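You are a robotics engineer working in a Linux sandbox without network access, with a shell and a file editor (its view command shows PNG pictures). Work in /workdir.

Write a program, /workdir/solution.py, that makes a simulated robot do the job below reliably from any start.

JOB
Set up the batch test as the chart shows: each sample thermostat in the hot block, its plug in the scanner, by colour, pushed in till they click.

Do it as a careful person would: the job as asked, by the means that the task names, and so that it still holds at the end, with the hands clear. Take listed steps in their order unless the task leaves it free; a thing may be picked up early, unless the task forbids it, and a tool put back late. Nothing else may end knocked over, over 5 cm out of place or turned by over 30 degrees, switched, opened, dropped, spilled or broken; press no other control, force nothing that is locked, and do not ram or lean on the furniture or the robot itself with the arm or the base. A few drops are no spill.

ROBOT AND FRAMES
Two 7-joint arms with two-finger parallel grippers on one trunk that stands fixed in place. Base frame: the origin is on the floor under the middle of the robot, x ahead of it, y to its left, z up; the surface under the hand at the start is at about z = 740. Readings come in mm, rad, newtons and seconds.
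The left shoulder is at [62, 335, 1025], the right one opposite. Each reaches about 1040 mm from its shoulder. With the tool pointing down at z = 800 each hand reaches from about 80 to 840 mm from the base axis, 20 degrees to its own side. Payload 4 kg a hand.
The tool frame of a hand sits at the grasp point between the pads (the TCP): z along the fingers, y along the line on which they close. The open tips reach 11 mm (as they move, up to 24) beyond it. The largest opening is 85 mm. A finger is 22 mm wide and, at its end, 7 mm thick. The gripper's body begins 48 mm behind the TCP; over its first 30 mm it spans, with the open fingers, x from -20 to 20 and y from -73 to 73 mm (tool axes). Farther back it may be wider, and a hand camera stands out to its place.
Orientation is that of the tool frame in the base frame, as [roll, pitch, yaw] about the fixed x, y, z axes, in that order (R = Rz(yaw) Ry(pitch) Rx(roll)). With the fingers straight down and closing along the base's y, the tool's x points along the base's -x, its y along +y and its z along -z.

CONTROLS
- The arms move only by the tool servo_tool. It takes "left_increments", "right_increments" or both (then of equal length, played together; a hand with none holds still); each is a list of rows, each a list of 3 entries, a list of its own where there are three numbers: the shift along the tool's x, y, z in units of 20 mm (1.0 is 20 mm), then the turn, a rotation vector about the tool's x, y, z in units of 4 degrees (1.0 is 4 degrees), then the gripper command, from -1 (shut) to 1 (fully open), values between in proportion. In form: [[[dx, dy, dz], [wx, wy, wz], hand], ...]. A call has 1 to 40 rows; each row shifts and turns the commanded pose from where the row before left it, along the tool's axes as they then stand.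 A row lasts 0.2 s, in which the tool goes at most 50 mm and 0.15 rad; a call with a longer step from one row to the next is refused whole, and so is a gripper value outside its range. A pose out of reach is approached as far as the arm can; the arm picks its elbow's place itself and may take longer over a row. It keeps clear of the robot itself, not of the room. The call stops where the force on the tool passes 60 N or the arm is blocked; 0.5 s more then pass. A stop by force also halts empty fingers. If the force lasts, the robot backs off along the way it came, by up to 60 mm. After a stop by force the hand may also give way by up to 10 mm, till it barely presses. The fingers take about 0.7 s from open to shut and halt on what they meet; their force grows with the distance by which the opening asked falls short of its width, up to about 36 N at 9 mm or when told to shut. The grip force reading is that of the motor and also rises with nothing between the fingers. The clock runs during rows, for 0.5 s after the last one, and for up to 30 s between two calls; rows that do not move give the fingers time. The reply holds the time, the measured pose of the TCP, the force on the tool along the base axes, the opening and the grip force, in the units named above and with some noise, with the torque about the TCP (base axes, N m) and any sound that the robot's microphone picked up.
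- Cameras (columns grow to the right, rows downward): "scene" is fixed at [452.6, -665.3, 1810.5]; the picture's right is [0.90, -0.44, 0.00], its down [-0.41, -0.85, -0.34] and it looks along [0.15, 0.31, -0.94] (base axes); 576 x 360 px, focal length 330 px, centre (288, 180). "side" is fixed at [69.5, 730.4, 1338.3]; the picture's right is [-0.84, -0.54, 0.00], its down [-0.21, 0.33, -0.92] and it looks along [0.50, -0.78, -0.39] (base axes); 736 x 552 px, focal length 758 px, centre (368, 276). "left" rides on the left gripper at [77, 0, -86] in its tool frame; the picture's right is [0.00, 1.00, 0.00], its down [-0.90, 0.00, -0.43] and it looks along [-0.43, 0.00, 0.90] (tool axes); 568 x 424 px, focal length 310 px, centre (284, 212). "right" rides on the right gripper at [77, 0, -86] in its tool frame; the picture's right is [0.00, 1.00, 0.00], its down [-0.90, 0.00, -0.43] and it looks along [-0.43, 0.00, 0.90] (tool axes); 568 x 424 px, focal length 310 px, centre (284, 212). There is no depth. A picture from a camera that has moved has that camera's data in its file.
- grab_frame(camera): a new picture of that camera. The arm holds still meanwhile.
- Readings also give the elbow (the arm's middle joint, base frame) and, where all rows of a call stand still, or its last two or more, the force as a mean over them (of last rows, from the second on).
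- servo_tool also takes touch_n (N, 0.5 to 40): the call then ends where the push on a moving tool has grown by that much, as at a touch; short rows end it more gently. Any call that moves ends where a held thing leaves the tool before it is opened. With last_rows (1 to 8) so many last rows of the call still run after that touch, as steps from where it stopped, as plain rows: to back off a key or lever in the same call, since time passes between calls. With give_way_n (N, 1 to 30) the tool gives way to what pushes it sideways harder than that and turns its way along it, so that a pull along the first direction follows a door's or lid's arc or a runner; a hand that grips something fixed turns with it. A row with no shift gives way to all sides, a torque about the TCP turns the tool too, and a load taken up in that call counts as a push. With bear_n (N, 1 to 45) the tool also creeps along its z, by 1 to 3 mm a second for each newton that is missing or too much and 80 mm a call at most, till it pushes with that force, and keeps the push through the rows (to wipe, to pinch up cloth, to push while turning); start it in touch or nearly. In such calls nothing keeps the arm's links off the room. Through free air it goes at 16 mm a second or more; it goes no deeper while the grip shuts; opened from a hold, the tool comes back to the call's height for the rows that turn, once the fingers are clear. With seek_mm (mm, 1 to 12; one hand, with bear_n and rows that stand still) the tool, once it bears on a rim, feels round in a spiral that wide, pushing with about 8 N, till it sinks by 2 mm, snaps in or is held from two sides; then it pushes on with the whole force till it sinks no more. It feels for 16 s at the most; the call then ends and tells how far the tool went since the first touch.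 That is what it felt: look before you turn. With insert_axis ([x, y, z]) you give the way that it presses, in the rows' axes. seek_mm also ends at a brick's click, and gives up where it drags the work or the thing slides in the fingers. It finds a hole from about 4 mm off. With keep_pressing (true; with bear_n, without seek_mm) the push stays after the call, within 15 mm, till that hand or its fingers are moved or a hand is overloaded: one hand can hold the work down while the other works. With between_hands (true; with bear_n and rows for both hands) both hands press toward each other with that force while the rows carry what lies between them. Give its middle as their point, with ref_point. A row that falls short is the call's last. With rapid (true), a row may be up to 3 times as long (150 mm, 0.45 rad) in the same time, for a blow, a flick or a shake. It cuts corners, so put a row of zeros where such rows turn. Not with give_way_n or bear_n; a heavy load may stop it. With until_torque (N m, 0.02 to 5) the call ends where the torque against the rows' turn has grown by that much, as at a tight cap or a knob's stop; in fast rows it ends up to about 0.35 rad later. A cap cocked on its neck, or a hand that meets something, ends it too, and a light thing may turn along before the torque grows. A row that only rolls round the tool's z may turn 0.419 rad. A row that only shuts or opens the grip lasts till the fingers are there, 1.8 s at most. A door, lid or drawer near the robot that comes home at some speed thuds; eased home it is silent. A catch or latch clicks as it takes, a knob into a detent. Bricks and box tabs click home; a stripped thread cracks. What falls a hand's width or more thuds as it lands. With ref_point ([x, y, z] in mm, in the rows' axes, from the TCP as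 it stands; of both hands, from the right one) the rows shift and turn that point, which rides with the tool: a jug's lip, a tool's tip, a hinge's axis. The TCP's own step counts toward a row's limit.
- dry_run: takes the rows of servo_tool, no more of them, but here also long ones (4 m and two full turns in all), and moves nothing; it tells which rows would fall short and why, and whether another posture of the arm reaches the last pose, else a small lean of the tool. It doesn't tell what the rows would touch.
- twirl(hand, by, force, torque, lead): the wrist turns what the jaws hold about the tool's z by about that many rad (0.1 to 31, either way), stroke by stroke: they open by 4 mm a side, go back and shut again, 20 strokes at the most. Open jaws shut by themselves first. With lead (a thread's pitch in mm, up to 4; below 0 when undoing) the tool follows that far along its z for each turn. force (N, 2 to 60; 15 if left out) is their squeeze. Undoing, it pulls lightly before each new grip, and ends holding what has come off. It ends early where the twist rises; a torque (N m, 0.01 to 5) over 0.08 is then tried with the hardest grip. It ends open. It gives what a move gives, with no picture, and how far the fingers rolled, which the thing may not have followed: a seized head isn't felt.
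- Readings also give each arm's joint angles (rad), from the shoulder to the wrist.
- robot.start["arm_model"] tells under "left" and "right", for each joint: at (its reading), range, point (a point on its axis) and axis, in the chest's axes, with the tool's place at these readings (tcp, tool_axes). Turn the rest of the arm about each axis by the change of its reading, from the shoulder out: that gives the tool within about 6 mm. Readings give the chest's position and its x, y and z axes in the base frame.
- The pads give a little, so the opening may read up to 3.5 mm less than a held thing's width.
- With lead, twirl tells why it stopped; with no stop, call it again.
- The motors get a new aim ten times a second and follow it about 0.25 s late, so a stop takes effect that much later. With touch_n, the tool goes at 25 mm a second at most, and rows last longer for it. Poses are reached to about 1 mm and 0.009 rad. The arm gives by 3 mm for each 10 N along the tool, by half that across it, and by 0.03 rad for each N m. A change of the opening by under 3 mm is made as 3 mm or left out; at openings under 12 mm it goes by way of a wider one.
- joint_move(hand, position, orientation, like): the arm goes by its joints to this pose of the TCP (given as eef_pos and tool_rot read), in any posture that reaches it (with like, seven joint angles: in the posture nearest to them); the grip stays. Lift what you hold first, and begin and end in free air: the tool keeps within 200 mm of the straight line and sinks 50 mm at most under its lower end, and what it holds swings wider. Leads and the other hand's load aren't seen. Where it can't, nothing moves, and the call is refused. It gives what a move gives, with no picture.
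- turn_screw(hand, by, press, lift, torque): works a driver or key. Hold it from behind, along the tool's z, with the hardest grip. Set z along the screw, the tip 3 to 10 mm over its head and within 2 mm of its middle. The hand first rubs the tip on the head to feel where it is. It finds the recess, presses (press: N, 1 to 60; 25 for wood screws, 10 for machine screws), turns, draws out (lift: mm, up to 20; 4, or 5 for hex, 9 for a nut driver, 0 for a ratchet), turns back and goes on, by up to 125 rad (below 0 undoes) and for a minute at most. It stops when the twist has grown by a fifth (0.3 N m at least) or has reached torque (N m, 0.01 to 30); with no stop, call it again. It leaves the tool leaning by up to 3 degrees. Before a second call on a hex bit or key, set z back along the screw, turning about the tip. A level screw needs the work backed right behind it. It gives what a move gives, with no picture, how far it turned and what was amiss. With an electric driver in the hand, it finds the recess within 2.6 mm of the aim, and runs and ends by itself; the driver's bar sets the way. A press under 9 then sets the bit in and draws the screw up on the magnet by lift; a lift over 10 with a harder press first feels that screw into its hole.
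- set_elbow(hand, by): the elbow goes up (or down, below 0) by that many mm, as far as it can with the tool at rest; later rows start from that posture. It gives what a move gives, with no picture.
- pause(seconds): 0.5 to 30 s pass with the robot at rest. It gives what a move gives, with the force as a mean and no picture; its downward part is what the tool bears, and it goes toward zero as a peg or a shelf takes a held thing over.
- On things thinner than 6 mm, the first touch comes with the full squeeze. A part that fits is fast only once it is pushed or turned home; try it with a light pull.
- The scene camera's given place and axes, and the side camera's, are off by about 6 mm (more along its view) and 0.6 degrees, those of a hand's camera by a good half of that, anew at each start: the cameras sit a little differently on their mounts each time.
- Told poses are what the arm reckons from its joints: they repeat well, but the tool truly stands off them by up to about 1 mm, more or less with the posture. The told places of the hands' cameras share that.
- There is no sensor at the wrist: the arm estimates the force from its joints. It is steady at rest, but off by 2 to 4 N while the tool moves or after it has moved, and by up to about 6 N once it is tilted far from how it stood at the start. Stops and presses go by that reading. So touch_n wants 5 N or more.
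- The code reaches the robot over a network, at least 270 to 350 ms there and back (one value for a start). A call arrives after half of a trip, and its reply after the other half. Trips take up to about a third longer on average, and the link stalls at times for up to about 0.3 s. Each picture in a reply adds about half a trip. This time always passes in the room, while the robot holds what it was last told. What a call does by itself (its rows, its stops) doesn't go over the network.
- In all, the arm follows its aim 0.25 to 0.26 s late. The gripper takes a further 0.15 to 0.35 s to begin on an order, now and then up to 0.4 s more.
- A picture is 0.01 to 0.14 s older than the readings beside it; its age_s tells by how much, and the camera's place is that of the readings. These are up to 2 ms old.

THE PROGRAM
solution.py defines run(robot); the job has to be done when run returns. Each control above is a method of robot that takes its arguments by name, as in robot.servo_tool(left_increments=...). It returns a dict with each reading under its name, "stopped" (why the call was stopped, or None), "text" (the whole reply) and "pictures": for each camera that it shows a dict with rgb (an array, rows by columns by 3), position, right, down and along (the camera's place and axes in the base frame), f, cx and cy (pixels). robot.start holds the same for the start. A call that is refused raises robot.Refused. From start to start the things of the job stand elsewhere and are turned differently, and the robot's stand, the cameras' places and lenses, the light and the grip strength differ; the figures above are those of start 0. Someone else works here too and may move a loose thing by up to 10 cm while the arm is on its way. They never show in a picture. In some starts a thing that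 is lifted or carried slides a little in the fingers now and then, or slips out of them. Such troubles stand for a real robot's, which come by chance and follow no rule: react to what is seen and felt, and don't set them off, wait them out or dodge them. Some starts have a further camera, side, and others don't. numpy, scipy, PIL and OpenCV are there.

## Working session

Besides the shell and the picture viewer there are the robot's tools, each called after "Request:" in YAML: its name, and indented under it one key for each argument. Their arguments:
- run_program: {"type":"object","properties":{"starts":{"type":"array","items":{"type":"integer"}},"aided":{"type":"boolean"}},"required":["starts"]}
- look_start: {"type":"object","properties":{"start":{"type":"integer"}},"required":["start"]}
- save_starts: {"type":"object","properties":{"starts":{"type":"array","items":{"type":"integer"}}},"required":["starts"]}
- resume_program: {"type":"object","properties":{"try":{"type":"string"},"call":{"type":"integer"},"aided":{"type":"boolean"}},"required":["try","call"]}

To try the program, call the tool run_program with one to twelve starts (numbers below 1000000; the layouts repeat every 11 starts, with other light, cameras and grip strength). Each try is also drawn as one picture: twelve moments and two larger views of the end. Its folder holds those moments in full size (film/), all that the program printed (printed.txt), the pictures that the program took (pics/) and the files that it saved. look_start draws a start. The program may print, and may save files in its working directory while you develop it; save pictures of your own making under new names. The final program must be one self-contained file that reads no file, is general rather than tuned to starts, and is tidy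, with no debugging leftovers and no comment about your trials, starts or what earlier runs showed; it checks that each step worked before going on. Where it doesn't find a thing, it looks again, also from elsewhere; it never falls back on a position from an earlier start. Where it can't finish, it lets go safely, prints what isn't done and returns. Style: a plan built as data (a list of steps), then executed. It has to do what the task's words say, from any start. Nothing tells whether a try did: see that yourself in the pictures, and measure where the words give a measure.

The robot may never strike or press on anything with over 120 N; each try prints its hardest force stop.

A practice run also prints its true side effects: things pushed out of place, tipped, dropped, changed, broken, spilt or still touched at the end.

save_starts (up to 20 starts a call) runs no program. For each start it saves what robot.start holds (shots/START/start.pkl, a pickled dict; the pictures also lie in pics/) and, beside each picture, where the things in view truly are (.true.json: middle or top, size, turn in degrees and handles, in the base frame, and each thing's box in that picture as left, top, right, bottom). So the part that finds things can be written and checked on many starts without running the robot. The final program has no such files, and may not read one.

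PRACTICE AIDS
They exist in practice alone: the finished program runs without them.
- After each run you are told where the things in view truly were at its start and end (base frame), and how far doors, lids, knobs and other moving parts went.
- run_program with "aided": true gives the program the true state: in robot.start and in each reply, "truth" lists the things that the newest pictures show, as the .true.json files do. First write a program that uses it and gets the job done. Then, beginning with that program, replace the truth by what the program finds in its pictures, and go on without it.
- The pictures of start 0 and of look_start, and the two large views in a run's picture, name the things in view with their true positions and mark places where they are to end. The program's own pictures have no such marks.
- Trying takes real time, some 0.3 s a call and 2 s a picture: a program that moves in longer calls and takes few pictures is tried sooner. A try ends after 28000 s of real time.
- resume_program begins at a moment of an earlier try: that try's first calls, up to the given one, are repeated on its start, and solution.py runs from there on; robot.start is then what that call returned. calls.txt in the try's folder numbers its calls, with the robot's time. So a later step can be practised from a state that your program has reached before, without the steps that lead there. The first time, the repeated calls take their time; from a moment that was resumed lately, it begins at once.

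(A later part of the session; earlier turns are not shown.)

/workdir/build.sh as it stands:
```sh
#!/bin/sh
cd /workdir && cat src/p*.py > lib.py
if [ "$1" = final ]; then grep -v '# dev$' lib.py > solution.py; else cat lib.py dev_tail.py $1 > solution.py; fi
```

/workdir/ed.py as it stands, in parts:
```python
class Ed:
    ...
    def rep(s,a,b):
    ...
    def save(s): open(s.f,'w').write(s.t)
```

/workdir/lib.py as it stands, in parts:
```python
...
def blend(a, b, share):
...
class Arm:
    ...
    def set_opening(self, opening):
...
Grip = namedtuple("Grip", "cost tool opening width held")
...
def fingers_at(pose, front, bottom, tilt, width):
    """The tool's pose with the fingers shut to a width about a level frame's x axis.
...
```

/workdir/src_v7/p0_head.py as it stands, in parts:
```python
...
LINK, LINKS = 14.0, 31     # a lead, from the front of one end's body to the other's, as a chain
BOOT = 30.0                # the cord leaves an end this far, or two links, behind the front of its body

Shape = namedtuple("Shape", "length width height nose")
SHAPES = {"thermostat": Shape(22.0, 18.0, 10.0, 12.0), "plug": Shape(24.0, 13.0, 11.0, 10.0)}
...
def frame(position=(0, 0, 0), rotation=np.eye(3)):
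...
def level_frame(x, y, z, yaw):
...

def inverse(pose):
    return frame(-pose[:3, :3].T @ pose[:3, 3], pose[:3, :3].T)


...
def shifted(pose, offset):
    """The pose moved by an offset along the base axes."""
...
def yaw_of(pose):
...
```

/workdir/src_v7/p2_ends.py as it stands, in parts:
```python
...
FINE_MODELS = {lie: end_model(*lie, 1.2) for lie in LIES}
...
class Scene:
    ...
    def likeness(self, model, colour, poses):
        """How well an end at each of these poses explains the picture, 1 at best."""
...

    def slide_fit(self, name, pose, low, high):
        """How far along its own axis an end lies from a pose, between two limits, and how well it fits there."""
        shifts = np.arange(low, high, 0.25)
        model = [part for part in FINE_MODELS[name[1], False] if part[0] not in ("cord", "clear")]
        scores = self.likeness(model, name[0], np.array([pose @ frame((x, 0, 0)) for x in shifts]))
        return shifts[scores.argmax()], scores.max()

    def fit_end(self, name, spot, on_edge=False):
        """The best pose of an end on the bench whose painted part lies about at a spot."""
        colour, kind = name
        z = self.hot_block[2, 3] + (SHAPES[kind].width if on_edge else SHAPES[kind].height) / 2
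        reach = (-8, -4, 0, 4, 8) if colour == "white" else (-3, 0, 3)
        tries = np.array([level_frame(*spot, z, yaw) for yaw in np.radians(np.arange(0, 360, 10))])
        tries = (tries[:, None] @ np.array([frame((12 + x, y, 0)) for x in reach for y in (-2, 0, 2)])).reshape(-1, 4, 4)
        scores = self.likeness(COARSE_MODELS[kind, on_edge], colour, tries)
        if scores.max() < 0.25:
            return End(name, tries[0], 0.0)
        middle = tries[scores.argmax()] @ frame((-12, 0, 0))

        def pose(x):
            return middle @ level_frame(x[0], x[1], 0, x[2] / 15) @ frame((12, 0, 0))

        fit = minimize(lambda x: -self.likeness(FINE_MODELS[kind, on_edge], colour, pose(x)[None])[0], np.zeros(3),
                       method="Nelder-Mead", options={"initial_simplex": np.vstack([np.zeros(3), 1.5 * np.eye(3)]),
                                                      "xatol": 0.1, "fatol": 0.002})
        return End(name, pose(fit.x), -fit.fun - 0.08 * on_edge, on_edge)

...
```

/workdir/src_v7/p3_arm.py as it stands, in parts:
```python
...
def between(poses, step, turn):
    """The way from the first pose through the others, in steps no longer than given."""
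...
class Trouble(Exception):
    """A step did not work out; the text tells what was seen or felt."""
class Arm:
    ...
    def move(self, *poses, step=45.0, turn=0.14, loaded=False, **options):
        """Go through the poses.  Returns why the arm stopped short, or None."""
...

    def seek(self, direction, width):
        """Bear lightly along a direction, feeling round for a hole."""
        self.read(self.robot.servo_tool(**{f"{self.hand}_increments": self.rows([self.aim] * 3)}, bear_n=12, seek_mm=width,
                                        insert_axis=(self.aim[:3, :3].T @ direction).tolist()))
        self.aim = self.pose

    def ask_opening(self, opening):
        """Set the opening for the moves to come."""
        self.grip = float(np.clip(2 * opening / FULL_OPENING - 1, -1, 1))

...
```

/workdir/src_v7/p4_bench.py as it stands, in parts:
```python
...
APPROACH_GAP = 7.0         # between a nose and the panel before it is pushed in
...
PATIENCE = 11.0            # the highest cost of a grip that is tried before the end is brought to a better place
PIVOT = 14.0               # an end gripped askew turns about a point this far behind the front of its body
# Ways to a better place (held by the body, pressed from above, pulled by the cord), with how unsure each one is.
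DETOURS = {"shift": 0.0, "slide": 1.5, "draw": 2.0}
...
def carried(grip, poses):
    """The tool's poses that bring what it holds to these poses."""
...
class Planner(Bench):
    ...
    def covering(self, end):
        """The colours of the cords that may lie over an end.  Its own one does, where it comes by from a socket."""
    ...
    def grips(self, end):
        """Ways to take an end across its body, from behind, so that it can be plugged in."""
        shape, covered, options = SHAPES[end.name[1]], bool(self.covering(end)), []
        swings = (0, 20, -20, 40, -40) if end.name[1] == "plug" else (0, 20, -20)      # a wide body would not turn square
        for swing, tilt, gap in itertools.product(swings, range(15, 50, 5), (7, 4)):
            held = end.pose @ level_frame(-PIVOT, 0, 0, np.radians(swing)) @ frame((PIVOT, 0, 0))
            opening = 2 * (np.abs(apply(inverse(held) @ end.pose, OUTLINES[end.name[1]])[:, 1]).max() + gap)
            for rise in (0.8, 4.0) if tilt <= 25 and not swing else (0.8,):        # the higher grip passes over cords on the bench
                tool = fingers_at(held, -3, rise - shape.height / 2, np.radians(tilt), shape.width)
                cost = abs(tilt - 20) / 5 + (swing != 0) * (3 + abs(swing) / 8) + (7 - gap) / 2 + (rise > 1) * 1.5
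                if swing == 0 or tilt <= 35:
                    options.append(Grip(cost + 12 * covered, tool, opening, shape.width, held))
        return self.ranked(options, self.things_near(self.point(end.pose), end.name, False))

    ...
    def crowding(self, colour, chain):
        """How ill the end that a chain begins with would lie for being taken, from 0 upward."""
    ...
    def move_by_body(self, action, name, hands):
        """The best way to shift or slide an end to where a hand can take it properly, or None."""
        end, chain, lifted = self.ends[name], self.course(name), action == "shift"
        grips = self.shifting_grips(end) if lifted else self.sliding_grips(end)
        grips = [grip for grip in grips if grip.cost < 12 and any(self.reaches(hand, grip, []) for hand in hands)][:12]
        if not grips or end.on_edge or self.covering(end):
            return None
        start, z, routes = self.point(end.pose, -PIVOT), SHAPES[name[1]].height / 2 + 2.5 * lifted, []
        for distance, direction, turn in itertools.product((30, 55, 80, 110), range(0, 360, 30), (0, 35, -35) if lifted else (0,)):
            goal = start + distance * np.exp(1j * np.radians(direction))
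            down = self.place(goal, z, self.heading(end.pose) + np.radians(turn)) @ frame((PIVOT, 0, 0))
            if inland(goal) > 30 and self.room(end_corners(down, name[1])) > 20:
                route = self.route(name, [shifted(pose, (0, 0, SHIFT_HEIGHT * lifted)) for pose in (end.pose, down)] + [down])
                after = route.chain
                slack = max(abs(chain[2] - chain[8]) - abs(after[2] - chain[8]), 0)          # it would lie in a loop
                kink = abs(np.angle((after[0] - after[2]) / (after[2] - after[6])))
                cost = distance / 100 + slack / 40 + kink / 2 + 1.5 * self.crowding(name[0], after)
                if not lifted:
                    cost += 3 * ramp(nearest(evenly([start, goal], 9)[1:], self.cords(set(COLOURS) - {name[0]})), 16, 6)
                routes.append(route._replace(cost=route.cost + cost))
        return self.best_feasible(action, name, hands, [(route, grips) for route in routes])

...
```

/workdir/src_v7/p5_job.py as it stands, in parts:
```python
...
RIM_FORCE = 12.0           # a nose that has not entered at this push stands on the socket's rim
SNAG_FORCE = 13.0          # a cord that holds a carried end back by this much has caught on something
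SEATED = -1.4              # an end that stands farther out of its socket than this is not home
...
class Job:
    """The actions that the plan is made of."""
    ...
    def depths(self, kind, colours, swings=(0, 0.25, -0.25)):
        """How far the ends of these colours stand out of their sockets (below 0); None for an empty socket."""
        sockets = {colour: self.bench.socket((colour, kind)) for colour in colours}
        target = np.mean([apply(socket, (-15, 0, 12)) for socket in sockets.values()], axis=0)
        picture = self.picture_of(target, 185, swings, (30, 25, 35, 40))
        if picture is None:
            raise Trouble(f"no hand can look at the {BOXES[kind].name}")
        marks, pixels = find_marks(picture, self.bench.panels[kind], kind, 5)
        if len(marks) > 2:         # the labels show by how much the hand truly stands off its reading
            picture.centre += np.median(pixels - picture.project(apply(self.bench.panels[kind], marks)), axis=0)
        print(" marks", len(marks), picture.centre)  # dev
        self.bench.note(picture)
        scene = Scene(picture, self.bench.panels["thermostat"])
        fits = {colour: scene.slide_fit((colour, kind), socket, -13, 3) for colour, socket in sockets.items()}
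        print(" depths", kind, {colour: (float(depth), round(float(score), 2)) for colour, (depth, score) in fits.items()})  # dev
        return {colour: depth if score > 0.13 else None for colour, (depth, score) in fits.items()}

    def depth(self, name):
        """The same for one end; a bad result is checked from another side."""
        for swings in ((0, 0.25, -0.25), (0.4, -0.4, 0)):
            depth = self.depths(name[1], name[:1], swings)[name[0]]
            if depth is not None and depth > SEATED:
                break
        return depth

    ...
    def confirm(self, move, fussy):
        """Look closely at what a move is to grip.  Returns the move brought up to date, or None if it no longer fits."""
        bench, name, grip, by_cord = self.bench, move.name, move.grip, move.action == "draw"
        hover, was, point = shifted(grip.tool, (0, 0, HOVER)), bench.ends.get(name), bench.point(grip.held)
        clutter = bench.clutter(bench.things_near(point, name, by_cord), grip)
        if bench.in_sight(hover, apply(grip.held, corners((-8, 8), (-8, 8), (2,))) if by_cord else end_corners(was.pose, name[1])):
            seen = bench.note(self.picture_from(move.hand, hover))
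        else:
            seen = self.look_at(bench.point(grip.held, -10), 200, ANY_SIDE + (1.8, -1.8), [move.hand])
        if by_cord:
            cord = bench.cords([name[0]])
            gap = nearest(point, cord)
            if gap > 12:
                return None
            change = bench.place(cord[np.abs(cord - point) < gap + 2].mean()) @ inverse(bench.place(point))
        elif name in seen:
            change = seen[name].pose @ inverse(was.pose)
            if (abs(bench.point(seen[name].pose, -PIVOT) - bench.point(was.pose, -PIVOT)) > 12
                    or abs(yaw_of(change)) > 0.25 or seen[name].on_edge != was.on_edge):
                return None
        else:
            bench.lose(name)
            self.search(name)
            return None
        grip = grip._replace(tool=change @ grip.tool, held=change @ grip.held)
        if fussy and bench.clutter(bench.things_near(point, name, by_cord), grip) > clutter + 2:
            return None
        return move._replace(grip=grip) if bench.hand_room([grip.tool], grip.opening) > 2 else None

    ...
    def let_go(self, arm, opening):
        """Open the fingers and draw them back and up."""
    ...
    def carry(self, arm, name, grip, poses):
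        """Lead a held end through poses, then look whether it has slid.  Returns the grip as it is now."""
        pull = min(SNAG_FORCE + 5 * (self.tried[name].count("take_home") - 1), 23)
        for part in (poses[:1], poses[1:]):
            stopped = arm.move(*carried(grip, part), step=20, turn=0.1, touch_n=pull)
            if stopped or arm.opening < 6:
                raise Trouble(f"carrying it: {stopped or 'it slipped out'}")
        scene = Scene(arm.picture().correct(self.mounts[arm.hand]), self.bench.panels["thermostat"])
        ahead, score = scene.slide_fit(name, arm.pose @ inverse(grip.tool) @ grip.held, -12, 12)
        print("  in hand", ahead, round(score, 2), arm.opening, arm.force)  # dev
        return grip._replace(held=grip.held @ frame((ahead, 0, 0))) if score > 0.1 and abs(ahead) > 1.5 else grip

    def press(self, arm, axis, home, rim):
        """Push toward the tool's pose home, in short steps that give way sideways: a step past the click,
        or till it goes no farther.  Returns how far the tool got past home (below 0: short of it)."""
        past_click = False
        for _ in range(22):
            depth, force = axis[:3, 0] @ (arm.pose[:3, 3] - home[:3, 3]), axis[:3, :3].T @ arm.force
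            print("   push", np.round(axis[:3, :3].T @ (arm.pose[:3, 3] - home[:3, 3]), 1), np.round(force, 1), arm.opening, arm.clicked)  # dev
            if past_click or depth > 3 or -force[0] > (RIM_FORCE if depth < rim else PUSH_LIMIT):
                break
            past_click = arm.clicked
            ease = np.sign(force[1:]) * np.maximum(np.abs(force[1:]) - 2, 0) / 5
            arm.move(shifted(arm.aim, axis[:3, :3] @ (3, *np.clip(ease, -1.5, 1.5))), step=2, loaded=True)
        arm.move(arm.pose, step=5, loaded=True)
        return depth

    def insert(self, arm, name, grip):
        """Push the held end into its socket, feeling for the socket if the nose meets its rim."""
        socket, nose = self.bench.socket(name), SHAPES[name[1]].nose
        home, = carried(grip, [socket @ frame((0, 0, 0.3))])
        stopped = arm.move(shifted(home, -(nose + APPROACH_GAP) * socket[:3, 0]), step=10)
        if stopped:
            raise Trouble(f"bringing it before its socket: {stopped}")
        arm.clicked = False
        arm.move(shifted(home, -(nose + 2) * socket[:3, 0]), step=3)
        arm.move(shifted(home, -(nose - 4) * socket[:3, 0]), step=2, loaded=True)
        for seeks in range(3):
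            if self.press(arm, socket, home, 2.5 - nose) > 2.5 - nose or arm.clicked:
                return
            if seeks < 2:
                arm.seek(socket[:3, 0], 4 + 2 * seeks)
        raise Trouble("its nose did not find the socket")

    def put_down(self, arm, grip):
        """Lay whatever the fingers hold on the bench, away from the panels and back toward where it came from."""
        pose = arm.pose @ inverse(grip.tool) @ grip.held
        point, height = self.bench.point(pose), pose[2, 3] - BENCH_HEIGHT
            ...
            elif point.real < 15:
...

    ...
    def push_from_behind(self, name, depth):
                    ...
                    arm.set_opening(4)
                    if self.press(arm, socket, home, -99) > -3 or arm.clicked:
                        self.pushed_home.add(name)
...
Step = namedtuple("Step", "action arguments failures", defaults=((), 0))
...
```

```bash
cd /workdir && cat > e1.py <<'E'
from ed import Ed
Ed('p0_head.py').rep('''BOOT = 30.0                # the cord leaves an end this far, or two links, behind the front of its body
''','''BOOT = 30.0                # the cord leaves an end this far, or two links, behind the front of its body
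PIVOT = 14.0               # an end gripped askew turns about a point this far behind the front of its body
''').rep('''def inverse(pose):''','''def skewed(yaw, ahead=0.0):
    """The change of an end's frame when it turns between the fingers and slides ahead."""
    return level_frame(ahead - PIVOT, 0, 0, yaw) @ frame((PIVOT, 0, 0))


def inverse(pose):''').save()
Ed('p2_ends.py').between('''    def slide_fit(self''','''    def fit_end(self''','''    def body_likeness(self, name, pose, changes):
        """How well an end that is off the bench fits at a pose, after each of these changes to it."""
        model = [part for part in FINE_MODELS[name[1], False] if part[0] not in ("cord", "clear")]
        return self.likeness(model, name[0], pose @ np.array(changes))

    def depth_in_socket(self, name, socket):
        """How far an end stands past its place in a socket (below 0: short of it), or None if it is not there."""
        depths = np.arange(-13, 3, 0.25)
        scores = self.body_likeness(name, socket, [frame((depth, 0, 0)) for depth in depths])
        return depths[scores.argmax()] if scores.max() > 0.13 else None

    def slip(self, name, pose):
        """The change of a held end from the pose where it should be; no change unless that shows clearly."""
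        changes = [np.eye(4)] + [skewed(np.radians(yaw), x) for x in np.arange(-12, 12, 0.5) for yaw in range(-12, 13, 2)]
        scores = self.body_likeness(name, pose, changes)
        return changes[scores.argmax() if scores.max() > max(scores[0] + 0.07, 0.15) else 0]

''').save()
Ed('p4_bench.py').rep('''PIVOT = 14.0               # an end gripped askew turns about a point this far behind the front of its body
''','').rep('''held = end.pose @ level_frame(-PIVOT, 0, 0, np.radians(swing)) @ frame((PIVOT, 0, 0))''','''held = end.pose @ skewed(np.radians(swing))''').rep(
'''        if not grips or end.on_edge or self.covering(end):''','''        if not grips or (end.on_edge and not lifted) or self.covering(end):''').rep(
'''cost = distance / 100 + slack / 40 + kink / 2 + 1.5 * self.crowding(name[0], after)''','''cost = distance / 100 + slack / 40 + kink / 2 + 1.5 * self.crowding(name[0], after) + 4 * end.on_edge''').save()
e=Ed('p5_job.py')
e.between('''        fits = {colour: scene.slide_fit(''','''    def depth(self, name)''','''        depths = {colour: scene.depth_in_socket((colour, kind), socket) for colour, socket in sockets.items()}
        print(" depths", kind, depths)  # dev
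        return depths

''')
e.between('''        ahead, score = scene.slide_fit(name, arm.pose''','''    def press(self''','''        slip = scene.slip(name, arm.pose @ inverse(grip.tool) @ grip.held)
        print("  in hand", np.round(slip[0, 3], 1), np.round(np.degrees(yaw_of(slip))), arm.opening, arm.force)  # dev
        return grip._replace(held=grip.held @ slip)

''')
e.rep('''Returns how far the tool got past home (below 0: short of it)."""''','''Returns how far the tool got past home (below 0: short of it), and the push there."""''')
e.rep('''        arm.move(arm.pose, step=5, loaded=True)
        return depth
''','''        arm.move(arm.pose, step=5, loaded=True)
        return depth, -force[0]
''')
e.between('''    def insert(self''','''    def put_down(self''','''    def insert(self, arm, name, grip):
        """Push the held end into its socket.  A nose that meets the rim is drawn back and tried a little aside."""
        socket, nose = self.bench.socket(name), SHAPES[name[1]].nose
        arm.clicked = False
        for aside, higher in PECKS:
            home, = carried(grip, [socket @ frame((0, aside, higher))])
            stopped = arm.move(shifted(home, -(nose + APPROACH_GAP) * socket[:3, 0]), step=10)
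            if stopped:
                raise Trouble(f"bringing it before its socket: {stopped}")
            arm.move(shifted(home, -(nose + 2) * socket[:3, 0]), step=3)
            arm.move(shifted(home, -(nose - 4) * socket[:3, 0]), step=2, loaded=True)
            depth, push = self.press(arm, socket, home, 2.5 - nose)
            if arm.clicked or (depth > 2.5 - nose and push > RIM_FORCE):
                return
            if depth > 2.5 - nose:
                raise Trouble("it gave way in the fingers")
            print("  rim", aside, higher)  # dev
        raise Trouble("its nose did not find the socket")

''')
e.rep('''if self.press(arm, socket, home, -99) > -3 or arm.clicked:''','''if self.press(arm, socket, home, -99)[0] > -3 or arm.clicked:''')
e.rep('''SNAG_FORCE = 13.0''','''# Places, aside and higher, at which a nose is tried.  An end that has slid in the fingers hangs lower.
PECKS = ((0, 0.3), (0, 2.3), (0, 4.5), (-2, 0.5), (2, 0.5), (0, -1.8), (0, 6.5), (-2, 3.5), (2, 3.5), (-4, 1), (4, 1))
SNAG_FORCE = 13.0''')
e.rep('''or abs(yaw_of(change)) > 0.25 or seen[name].on_edge != was.on_edge):''','''or abs(yaw_of(change)) > 0.25 or (fussy and seen[name].on_edge != was.on_edge)):''')
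e.save()
Ed('p3_arm.py').between('''    def seek(self''','''    def ask_opening''','').save()
E
cat ed.py; python e1.py && ./build.sh && grep -n "slide_fit\|seek" src/*.py; grep -n "seen\[name\].pose @ inverse" -B3 -A8 src/p5_job.py
```

```text
class Ed:
    def __init__(s,f): s.f='src/'+f; s.t=open(s.f).read()
    def rep(s,a,b):
        assert s.t.count(a)==1,(s.t.count(a),a); s.t=s.t.replace(a,b); return s
    def between(s,a,b,new):
        assert s.t.count(a)==1,(s.t.count(a),a); i=s.t.index(a); j=s.t.index(b,i); s.t=s.t[:i]+new+s.t[j:]; return s
    def save(s): open(s.f,'w').write(s.t)
234-                return None
235-            change = bench.place(cord[np.abs(cord - point) < gap + 2].mean()) @ inverse(bench.place(point))
236-        elif name in seen:
237:            change = seen[name].pose @ inverse(was.pose)
238-            if (abs(bench.point(seen[name].pose, -PIVOT) - bench.point(was.pose, -PIVOT)) > 12
239-                    or abs(yaw_of(change)) > 0.25 or (fussy and seen[name].on_edge != was.on_edge)):
240-                return None
241-        else:
242-            bench.lose(name)
243-            self.search(name)
244-            return None
245-        grip = grip._replace(tool=change @ grip.tool, held=change @ grip.held)
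```

```bash
cd /workdir && python - <<'E'
from ed import Ed
Ed('p5_job.py').rep('push > RIM_FORCE):','push > RIM_FORCE / 2):').save()
E
cat > x_peck.py <<'E'


def _held(self, name):
    arm = self.arms[self.working]; s = SHAPES[name[1]]
    arm.grip = -1.0
    nominal = fingers_at(np.eye(4), -3, 0.8 - s.height / 2, np.radians(20), s.width)
    grip = Grip(0, arm.pose, 32, s.width, arm.pose @ inverse(nominal))
    self.tried[name].append("take_home")
    grip = self.carry(arm, name, grip, [grip.held, grip.held])
    self.insert(arm, name, grip)
    if arm.clicked:
        self.pushed_home.add(name)
    self.let_go(arm, s.width + 10)
    self.bench.ends.pop(name, None); self.bench.plugged.add(name)


Job.held = _held


def make_plan():
    return [Step("restore"), Step("held", (_NAME,)), Step("plug_in", (_NAME,))]
E
python mkstate.py 032_start71 427; (cat x_state.py x_peck.py; echo '_NAME=("green","thermostat")') > x_all.py; ./build.sh x_all.py; grep -n "^42[5-8]\b" runs/032_start71/calls.txt | cut -c1-120; head -3 runs/032_start71/calls.txt | cut -c1-200
```

```text
[('blue', 'plug'), ('blue', 'thermostat'), ('green', 'plug'), ('orange', 'plug'), ('orange', 'thermostat'), ('red', 'plug'), ('red', 'thermostat'), ('white', 'plug'), ('white', 'thermostat'), ('yellow', 'plug'), ('yellow', 'thermostat')] {('green', 'thermostat'): np.complex128(135-514j)}
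425:425 858.0 s servo_tool
426:426 860.3 s servo_tool
427:427 860.6 s grab_frame
428:428 862.5 s servo_tool
1 6.5 s joint_move
2 15.6 s joint_move
3 16.0 s grab_frame
```

Request:
resume_program:
  try: "032_start71"
  call: 426

```text
start 71: the program ran to its end; ended at 941 s after 35 calls; force stops 1, the hardest at 61 N; side effects: none; picture: runs/033_start71/film.png
truly, at the start (base frame, mm): red test lead middle [539.0, -195.0, 740.0]; red sample thermostat middle [643.0, -251.0, 746.0], turned -129.0 degrees; red test plug middle [615.0, -284.0, 745.0], turned -129.0 degrees; orange test lead middle [403.0, -466.0, 742.0]; orange sample thermostat middle [560.0, -304.0, 745.0], turned -44.0 degrees; orange test plug middle [246.0, -629.0, 745.0], turned 136.0 degrees; yellow test lead middle [723.0, -300.0, 742.0]; yellow sample thermostat middle [828.0, -347.0, 745.0], turned -125.0 degrees; yellow test plug middle [801.0, -382.0, 745.0], turned -125.0 degrees; green test lead middle [229.0, -821.0, 742.0]; green sample thermostat middle [318.0, -899.0, 745.0], turned -142.0 degrees; green test plug middle [282.0, -924.0, 745.0], turned -142.0 degrees; blue test lead middle [360.0, -446.0, 742.0]; blue sample thermostat middle [507.0, -273.0, 745.0], turned -40.0 degrees; blue test plug middle [214.0, -618.0, 745.0], turned 140.0 degrees; white test lead middle [185.0, -646.0, 742.0]
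truly, at the end (base frame, mm): red test lead middle [501.0, -407.0, 757.0]; red sample thermostat middle [658.0, -360.0, 785.0], turned -135.0 degrees; red test plug middle [451.0, -564.0, 785.0], turned -135.0 degrees; orange test lead middle [464.0, -456.0, 754.0]; orange sample thermostat middle [628.0, -390.0, 785.0], turned -135.0 degrees; orange test plug middle [424.0, -591.0, 785.0], turned -135.0 degrees; yellow test lead middle [633.0, -338.0, 750.0]; yellow sample thermostat middle [579.0, -381.0, 751.0], turned -109.0 degrees; yellow test plug middle [797.0, -376.0, 745.0], turned -108.0 degrees; green test lead middle [408.0, -494.0, 752.0]; green sample thermostat middle [569.0, -450.0, 785.0], turned -135.0 degrees; green test plug middle [315.0, -658.0, 745.0], turned 165.0 degrees; blue test lead middle [389.0, -503.0, 753.0]; blue sample thermostat middle [539.0, -479.0, 785.0], turned -135.0 degrees; blue test plug middle [343.0, -671.0, 785.0], turned -135.0 degrees; white test lead middle [347.0, -535.0, 752.0]
held green thermostat: carrying it: it slipped out
held green thermostat: carrying it: it slipped out
held green thermostat: carrying it: it slipped out
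All twelve ends are plugged in.
```

```bash
cd /workdir && cat > x_high.py <<'E'


_pick = Job.pick_up
_count = [0]


def _pick_up(self, arm, name, grip):
    up = (4.5, 3.0, 4.5, 4.5, 5.0, 2.0)[_count[0] % 6]; _count[0] += 1
    print("  HIGHER", name, up)
    grip = grip._replace(tool=shifted(grip.tool, (0, 0, up)), held=shifted(grip.held, (0, 0, up)))
    return _pick(self, arm, name, grip)


Job.pick_up = _pick_up


def make_plan():
    return [Step("find_boxes"), Step("survey")] + [Step("connect", (c,)) for c in ("orange", "blue", "red")]
E
./build.sh x_high.py
```

```text
(no output)
```

Request:
run_program:
  starts: [71,57,72,68]

```text
start 71: the program ran to its end; ended at 535 s after 320 calls; force stops 0; side effects: none; picture: runs/034_start71/film.png
truly, at the start (base frame, mm): red test lead middle [539.0, -195.0, 740.0]; red sample thermostat middle [643.0, -251.0, 746.0], turned -129.0 degrees; red test plug middle [615.0, -284.0, 745.0], turned -129.0 degrees; orange test lead middle [403.0, -466.0, 742.0]; orange sample thermostat middle [560.0, -304.0, 745.0], turned -44.0 degrees; orange test plug middle [246.0, -629.0, 745.0], turned 136.0 degrees; yellow test lead middle [723.0, -300.0, 742.0]; yellow sample thermostat middle [828.0, -347.0, 745.0], turned -125.0 degrees; yellow test plug middle [801.0, -382.0, 745.0], turned -125.0 degrees; green test lead middle [229.0, -821.0, 742.0]; green sample thermostat middle [318.0, -899.0, 745.0], turned -142.0 degrees; green test plug middle [282.0, -924.0, 745.0], turned -142.0 degrees; blue test lead middle [360.0, -446.0, 742.0]; blue sample thermostat middle [507.0, -273.0, 745.0], turned -40.0 degrees; blue test plug middle [214.0, -618.0, 745.0], turned 140.0 degrees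; white test lead middle [185.0, -646.0, 742.0]
truly, at the end (base frame, mm): red test lead middle [497.0, -408.0, 759.0]; red sample thermostat middle [658.0, -360.0, 785.0], turned -135.0 degrees; red test plug middle [451.0, -564.0, 785.0], turned -135.0 degrees; orange test lead middle [486.0, -451.0, 755.0]; orange sample thermostat middle [628.0, -390.0, 785.0], turned -136.0 degrees; orange test plug middle [424.0, -591.0, 785.0], turned -134.0 degrees; yellow test lead middle [723.0, -300.0, 742.0]; yellow sample thermostat middle [828.0, -347.0, 745.0], turned -125.0 degrees; yellow test plug middle [801.0, -382.0, 745.0], turned -125.0 degrees; green test lead middle [229.0, -821.0, 742.0]; green sample thermostat middle [318.0, -899.0, 745.0], turned -142.0 degrees; green test plug middle [282.0, -924.0, 745.0], turned -142.0 degrees; blue test lead middle [384.0, -503.0, 754.0]; blue sample thermostat middle [539.0, -479.0, 785.0], turned -135.0 degrees; blue test plug middle [343.0, -672.0, 785.0], turned -135.0 degrees; white test lead middle [185.0, -646.0, 742.0]
plug_in orange plug: it gave way in the fingers
plug_in orange plug: the fingers shut to 16.8 mm on it
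Not done: yellow thermostat, yellow plug, green thermostat, green plug, white thermostat, white plug

start 57: the program ran to its end; ended at 541 s after 326 calls; force stops 0; side effects: none; picture: runs/034_start57/film.png
truly, at the start (base frame, mm): red test lead middle [589.0, -193.0, 742.0]; red sample thermostat middle [686.0, -262.0, 745.0], turned -136.0 degrees; red test plug middle [652.0, -291.0, 745.0], turned -136.0 degrees; orange test lead middle [402.0, -517.0, 742.0]; orange sample thermostat middle [582.0, -381.0, 745.0], turned -53.0 degrees; orange test plug middle [221.0, -653.0, 745.0], turned 127.0 degrees; yellow test lead middle [700.0, -199.0, 742.0]; yellow sample thermostat middle [762.0, -285.0, 745.0], turned -139.0 degrees; yellow test plug middle [727.0, -312.0, 745.0], turned -139.0 degrees; green test lead middle [47.0, -772.0, 742.0]; green sample thermostat middle [166.0, -774.0, 745.0], turned -101.0 degrees; green test plug middle [155.0, -816.0, 745.0], turned -102.0 degrees; blue test lead middle [387.0, -401.0, 742.0]; blue sample thermostat middle [520.0, -218.0, 745.0], turned -36.0 degrees; blue test plug middle [254.0, -583.0, 745.0], turned 144.0 degrees; white test lead middle [247.0, -796.0, 742.0]
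truly, at the end (base frame, mm): red test lead middle [516.0, -426.0, 767.0]; red sample thermostat middle [657.0, -361.0, 785.0], turned -134.0 degrees; red test plug middle [451.0, -564.0, 785.0], turned -135.0 degrees; orange test lead middle [485.0, -468.0, 754.0]; orange sample thermostat middle [628.0, -390.0, 785.0], turned -136.0 degrees; orange test plug middle [424.0, -591.0, 785.0], turned -135.0 degrees; yellow test lead middle [700.0, -199.0, 742.0]; yellow sample thermostat middle [762.0, -285.0, 745.0], turned -139.0 degrees; yellow test plug middle [727.0, -312.0, 745.0], turned -140.0 degrees; green test lead middle [47.0, -772.0, 742.0]; green sample thermostat middle [166.0, -774.0, 745.0], turned -101.0 degrees; green test plug middle [155.0, -816.0, 745.0], turned -102.0 degrees; blue test lead middle [394.0, -502.0, 754.0]; blue sample thermostat middle [539.0, -479.0, 785.0], turned -135.0 degrees; blue test plug middle [343.0, -672.0, 785.0], turned -135.0 degrees; white test lead middle [247.0, -796.0, 742.0]
plug_in orange thermostat: the fingers shut to 0.0 mm on it
Not done: yellow thermostat, yellow plug, green thermostat, green plug, white thermostat, white plug

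start 72: the program ran to its end; ended at 540 s after 317 calls; force stops 0; side effects: none; picture: runs/034_start72/film.png
truly, at the start (base frame, mm): red test lead middle [714.0, 287.0, 742.0]; red sample thermostat middle [808.0, 359.0, 745.0], turned -64.0 degrees; red test plug middle [826.0, 319.0, 745.0], turned -64.0 degrees; orange test lead middle [627.0, -80.0, 742.0]; orange sample thermostat middle [618.0, 146.0, 745.0], turned 2.0 degrees; orange test plug middle [636.0, -305.0, 745.0], turned -178.0 degrees; yellow test lead middle [642.0, 267.0, 742.0]; yellow sample thermostat middle [725.0, 347.0, 745.0], turned -57.0 degrees; yellow test plug middle [747.0, 309.0, 745.0], turned -57.0 degrees; green test lead middle [672.0, -429.0, 742.0]; green sample thermostat middle [787.0, -408.0, 745.0], turned -125.0 degrees; green test plug middle [760.0, -443.0, 745.0], turned -125.0 degrees; blue test lead middle [556.0, -74.0, 742.0]; blue sample thermostat middle [569.0, 152.0, 745.0], turned -3.0 degrees; blue test plug middle [544.0, -299.0, 745.0], turned 177.0 degrees; white test lead middle [624.0, -359.0, 742.0]
truly, at the end (base frame, mm): red test lead middle [666.0, 65.0, 767.0]; red sample thermostat middle [720.0, 209.0, 785.0], turned -89.0 degrees; red test plug middle [718.0, -80.0, 785.0], turned -90.0 degrees; orange test lead middle [671.0, 12.0, 753.0]; orange sample thermostat middle [719.0, 168.0, 785.0], turned -90.0 degrees; orange test plug middle [717.0, -118.0, 785.0], turned -91.0 degrees; yellow test lead middle [642.0, 267.0, 742.0]; yellow sample thermostat middle [725.0, 347.0, 745.0], turned -57.0 degrees; yellow test plug middle [747.0, 309.0, 745.0], turned -57.0 degrees; green test lead middle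 [672.0, -429.0, 742.0]; green sample thermostat middle [787.0, -408.0, 745.0], turned -125.0 degrees; green test plug middle [760.0, -443.0, 745.0], turned -125.0 degrees; blue test lead middle [626.0, -86.0, 753.0]; blue sample thermostat middle [720.0, 42.0, 785.0], turned -92.0 degrees; blue test plug middle [717.0, -232.0, 784.0], turned -90.0 degrees; white test lead middle [624.0, -359.0, 742.0]
Not done: yellow thermostat, yellow plug, green thermostat, green plug, white thermostat, white plug

start 68: the program ran to its end; ended at 605 s after 376 calls; force stops 0; side effects: none; picture: runs/034_start68/film.png
truly, at the start (base frame, mm): red test lead middle [589.0, -193.0, 742.0]; red sample thermostat middle [686.0, -262.0, 745.0], turned -136.0 degrees; red test plug middle [652.0, -291.0, 745.0], turned -136.0 degrees; orange test lead middle [402.0, -517.0, 742.0]; orange sample thermostat middle [582.0, -381.0, 745.0], turned -53.0 degrees; orange test plug middle [221.0, -653.0, 745.0], turned 127.0 degrees; yellow test lead middle [700.0, -199.0, 742.0]; yellow sample thermostat middle [762.0, -285.0, 745.0], turned -139.0 degrees; yellow test plug middle [727.0, -312.0, 745.0], turned -139.0 degrees; green test lead middle [47.0, -772.0, 742.0]; green sample thermostat middle [166.0, -774.0, 745.0], turned -101.0 degrees; green test plug middle [155.0, -816.0, 745.0], turned -102.0 degrees; blue test lead middle [387.0, -401.0, 742.0]; blue sample thermostat middle [520.0, -218.0, 745.0], turned -36.0 degrees; blue test plug middle [254.0, -583.0, 745.0], turned 144.0 degrees; white test lead middle [247.0, -796.0, 742.0]
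truly, at the end (base frame, mm): red test lead middle [516.0, -426.0, 767.0]; red sample thermostat middle [657.0, -361.0, 785.0], turned -134.0 degrees; red test plug middle [451.0, -564.0, 785.0], turned -135.0 degrees; orange test lead middle [484.0, -468.0, 754.0]; orange sample thermostat middle [628.0, -390.0, 785.0], turned -136.0 degrees; orange test plug middle [424.0, -591.0, 785.0], turned -134.0 degrees; yellow test lead middle [700.0, -199.0, 742.0]; yellow sample thermostat middle [762.0, -285.0, 745.0], turned -139.0 degrees; yellow test plug middle [727.0, -312.0, 745.0], turned -139.0 degrees; green test lead middle [47.0, -772.0, 742.0]; green sample thermostat middle [166.0, -774.0, 745.0], turned -101.0 degrees; green test plug middle [155.0, -816.0, 745.0], turned -102.0 degrees; blue test lead middle [395.0, -502.0, 754.0]; blue sample thermostat middle [539.0, -479.0, 785.0], turned -135.0 degrees; blue test plug middle [343.0, -671.0, 785.0], turned -135.0 degrees; white test lead middle [247.0, -796.0, 742.0]
plug_in orange thermostat: the fingers shut to 0.0 mm on it
plug_in blue plug: it did not stay in its socket
Not done: yellow thermostat, yellow plug, green thermostat, green plug, white thermostat, white plug
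```

```bash
cd /workdir && for s in 71 57 72 68; do echo "== $s"; grep -h "HIGHER\|in hand\|rim\|depths\|^plug_in\|snap" runs/034_start$s/dev.txt | grep -v picture | sed 's/np.float64//g; s/.*push_from_behind.*snap.*/ [behind snap]/; s/.*insert.*snap.*/ [snap]/; s/\[ *-\?[0-9].*//; s/depths [a-z]* //' | tr '\n' ' ' | sed 's/HIGHER/\n/g; s/  */ /g'; echo; done; grep -B14 "gave way" runs/034_start71/dev.txt | cut -c1-100;  grep -B22 "did not stay" runs/034_start68/dev.txt | cut -c1-100
```

```text
== 71
 
 ('orange', 'plug') 4.5 in hand 2.0 0.0 12.0 plug_in orange plug: it gave way in the fingers 
 ('orange', 'plug') 3.0 plug_in orange plug: the fingers shut to 16.8 mm on it 
 ('orange', 'plug') 4.5 in hand 2.0 0.0 13.6 rim 0 0.3 [snap] {'orange': (-0.5)} 
 ('orange', 'thermostat') 4.5 in hand 1.0 2.0 18.0 rim 0 0.3 rim 0 2.3 [snap] {'orange': (0.0)} 
 ('blue', 'thermostat') 5.0 in hand 1.5 2.0 18.0 rim 0 0.3 rim 0 2.3 [snap] {'blue': (-1.0)} 
 ('blue', 'plug') 2.0 in hand 0.0 0.0 13.2 [snap] {'blue': (-0.25)} 
 ('red', 'plug') 4.5 in hand 1.5 0.0 13.2 rim 0 0.3 [snap] {'red': (-1.0)} 
 ('red', 'thermostat') 3.0 in hand 0.0 0.0 18.0 rim 0 0.3 [snap] {'red': (-0.75)} 
== 57
 
 ('orange', 'plug') 4.5 in hand 1.5 0.0 13.3 rim 0 0.3 [snap] {'orange': (0.0)} 
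 ('orange', 'thermostat') 3.0 plug_in orange thermostat: the fingers shut to 0.0 mm on it 
 ('orange', 'thermostat') 4.5 in hand 0.5 2.0 17.9 rim 0 0.3 [snap] {'orange': (-0.5)} 
 ('blue', 'thermostat') 4.5 in hand 0.0 0.0 17.9 rim 0 0.3 [snap] {'blue': (-0.5)} 
 ('blue', 'plug') 5.0 in hand 2.0 0.0 13.3 rim 0 0.3 rim 0 2.3 [snap] {'blue': (-0.5)} 
 ('red', 'thermostat') 2.0 in hand 0.0 0.0 17.9 [snap] {'red': (-1.5)} {'red': (-1.75)} {'red': (-0.75)} 
 ('red', 'plug') 4.5 in hand 0.0 0.0 12.7 rim 0 0.3 [snap] {'red': (-0.5)} 
== 72
 
 ('orange', 'plug') 4.5 in hand 0.0 0.0 13.1 rim 0 0.3 [snap] {'orange': (-0.75)} 
 ('orange', 'thermostat') 3.0 in hand 0.0 0.0 17.9 [snap] {'orange': (-1.25)} 
 ('blue', 'thermostat') 4.5 in hand 0.0 0.0 17.9 rim 0 0.3 [snap] {'blue': (-1.0)} 
 ('blue', 'plug') 4.5 in hand 0.0 0.0 13.1 rim 0 0.3 [snap] {'blue': (-1.25)} 
 ('red', 'thermostat') 5.0 in hand 0.0 0.0 17.9 rim 0 0.3 {'red': (-5.25)} {'red': (-5.0)} {'red': (-4.75)} {'red': (-4.75)} [behind snap] {'red': (-0.5)} 
 ('red', 'plug') 2.0 in hand 0.0 0.0 12.8 [snap] {'red': (-0.25)} 
== 68
 
 ('orange', 'plug') 4.5 in hand 1.5 -2.0 13.3 rim 0 0.3 [snap] {'orange': (-0.5)} 
 ('orange', 'thermostat') 3.0 plug_in orange thermostat: the fingers shut to 0.0 mm on it 
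 ('orange', 'thermostat') 4.5 in hand 0.0 0.0 17.9 rim 0 0.3 [snap] {'orange': (-0.5)} 
 ('blue', 'thermostat') 4.5 in hand 0.0 0.0 17.9 rim 0 0.3 [snap] {'blue': (-0.75)} 
 ('blue', 'plug') 5.0 in hand 2.0 0.0 13.3 {'blue': (-12.25)} {'blue': (-13.0)} {'blue': (-12.25)} {'blue': None} plug_in blue plug: it did not stay in its socket 
 ('blue', 'plug') 2.0 in hand 0.0 0.0 13.3 rim 0 0.3 [snap] {'blue': (0.25)} 
 ('red', 'thermostat') 4.5 in hand 0.0 0.0 17.9 rim 0 0.3 {'red': (-5.25)} {'red': (-5.0)} [behind snap] {'red': (-0.25)} 
 ('red', 'plug') 3.0 in hand 0.0 0.0 12.7 rim 0 0.3 [snap] {'red': (-0.75)} 
 order Step(action='plug_in', arguments=(('orange', 'plug'),), failures=0) []
  ('orange', 'plug') plan right take_home (-106-383j) heading -89 tilt 15 opening 21 cost 4.0 route 
   .45 picture right plug_in/line_up/confirm/picture_from None
  HIGHER ('orange', 'plug') 4.5
   .54 picture right plug_in/perform/take_home/carry None
  in hand 2.0 0.0 12.0 [-1.6  0.7  1.3]
   push [-7.6  0.2 -0.4] [-4.2  0.2  1.8] 12.4 False
   push [-7.4  0.  -0.6] [-8.3  1.   3.8] 12.0 False
   push [-7.2  0.  -0.5] [-11.7   1.3   4.1] 12.4 False
   push [-6.7 -0.6 -1.3] [-16.9   0.1   5.7] 12.0 False
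   push [-6.1 -1.4 -1.4] [-19.9  -1.6   5.2] 10.8 False
   .62 servo_tool right plug_in/perform/take_home/insert/press/move 119.2 [417.3, -584.8, 812.6] 0.0
   push [ 5.9 -0.6  1.7] [-1.7 -1.4  2.4] 0.0 False
   .69 picture right plug_in/perform/take_home/look_at None
plug_in orange plug: it gave way in the fingers
   push [0.9 0.  2.3] [-21.7  -1.5   5.7] 12.7 False
   push [5.4 0.1 3.1] [-18.1  -1.3   3.6] 12.7 False
   .208 picture right plug_in/depth/depths/picture_of None
 marks 4 [283.46181325 211.89128553]
 depths plug {'blue': np.float64(-12.25)}
   .211 picture right plug_in/depth/depths/picture_of None
 marks 3 [283.6590565  212.00508916]
 depths plug {'blue': np.float64(-13.0)}
   push [-15.1  -0.1   0.5] [-1.3 -0.8  1.8] 4.4 False
   push [-12.8   0.1   0.4] [-1.5  0.1  1.4] 4.4 False
   push [-9.7  0.2  0.1] [-1.6 -0.6 -0.2] 4.4 False
   push [-7.   0.1  0.2] [-1.4  0.   2.9] 4.4 False
   push [-3.6 -0.   0.4] [-1.7  2.5  1.4] 4.4 False
   push [-0.7 -0.2  0.7] [-1.6 -1.6  1. ] 4.4 False
   push [1.8 0.4 1.1] [-1.6 -1.5  2. ] 4.4 False
   push [5.5 0.1 0.9] [-3.2 -0.5  1.3] 4.4 False
   .230 picture right plug_in/depth/depths/picture_of None
 marks 4 [283.58896936 212.27360151]
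 depths plug {'blue': np.float64(-12.25)}
   .233 picture right plug_in/depth/depths/picture_of None
 marks 3 [283.48609598 211.53429572]
 depths plug {'blue': None}
plug_in blue plug: it did not stay in its socket
```

```bash
cd /workdir && cat > x_drop.py <<'E'


_carry = Job.carry
_dropped = set()


def _carry_drop(self, arm, name, grip, poses):
    k = len(self.bench.plugged)
    if k in (7, 9, 11) and k not in _dropped:
        _dropped.add(k)
        print("  DROP", name, k)
        way = {7: poses[:-2] + [blend(poses[-3], poses[-2], 0.7)], 9: poses, 11: poses + [self.bench.socket(name) @ frame((-17, 0, 0))]}[k]
        arm.move(*carried(grip, way), step=20, turn=0.1, touch_n=13)
        arm.set_opening(28)
        arm.set_opening(0)
        raise Trouble("dropped on purpose")
    return _carry(self, arm, name, grip, poses)


Job.carry = _carry_drop
E
./build.sh x_drop.py
```

```text
(no output)
```

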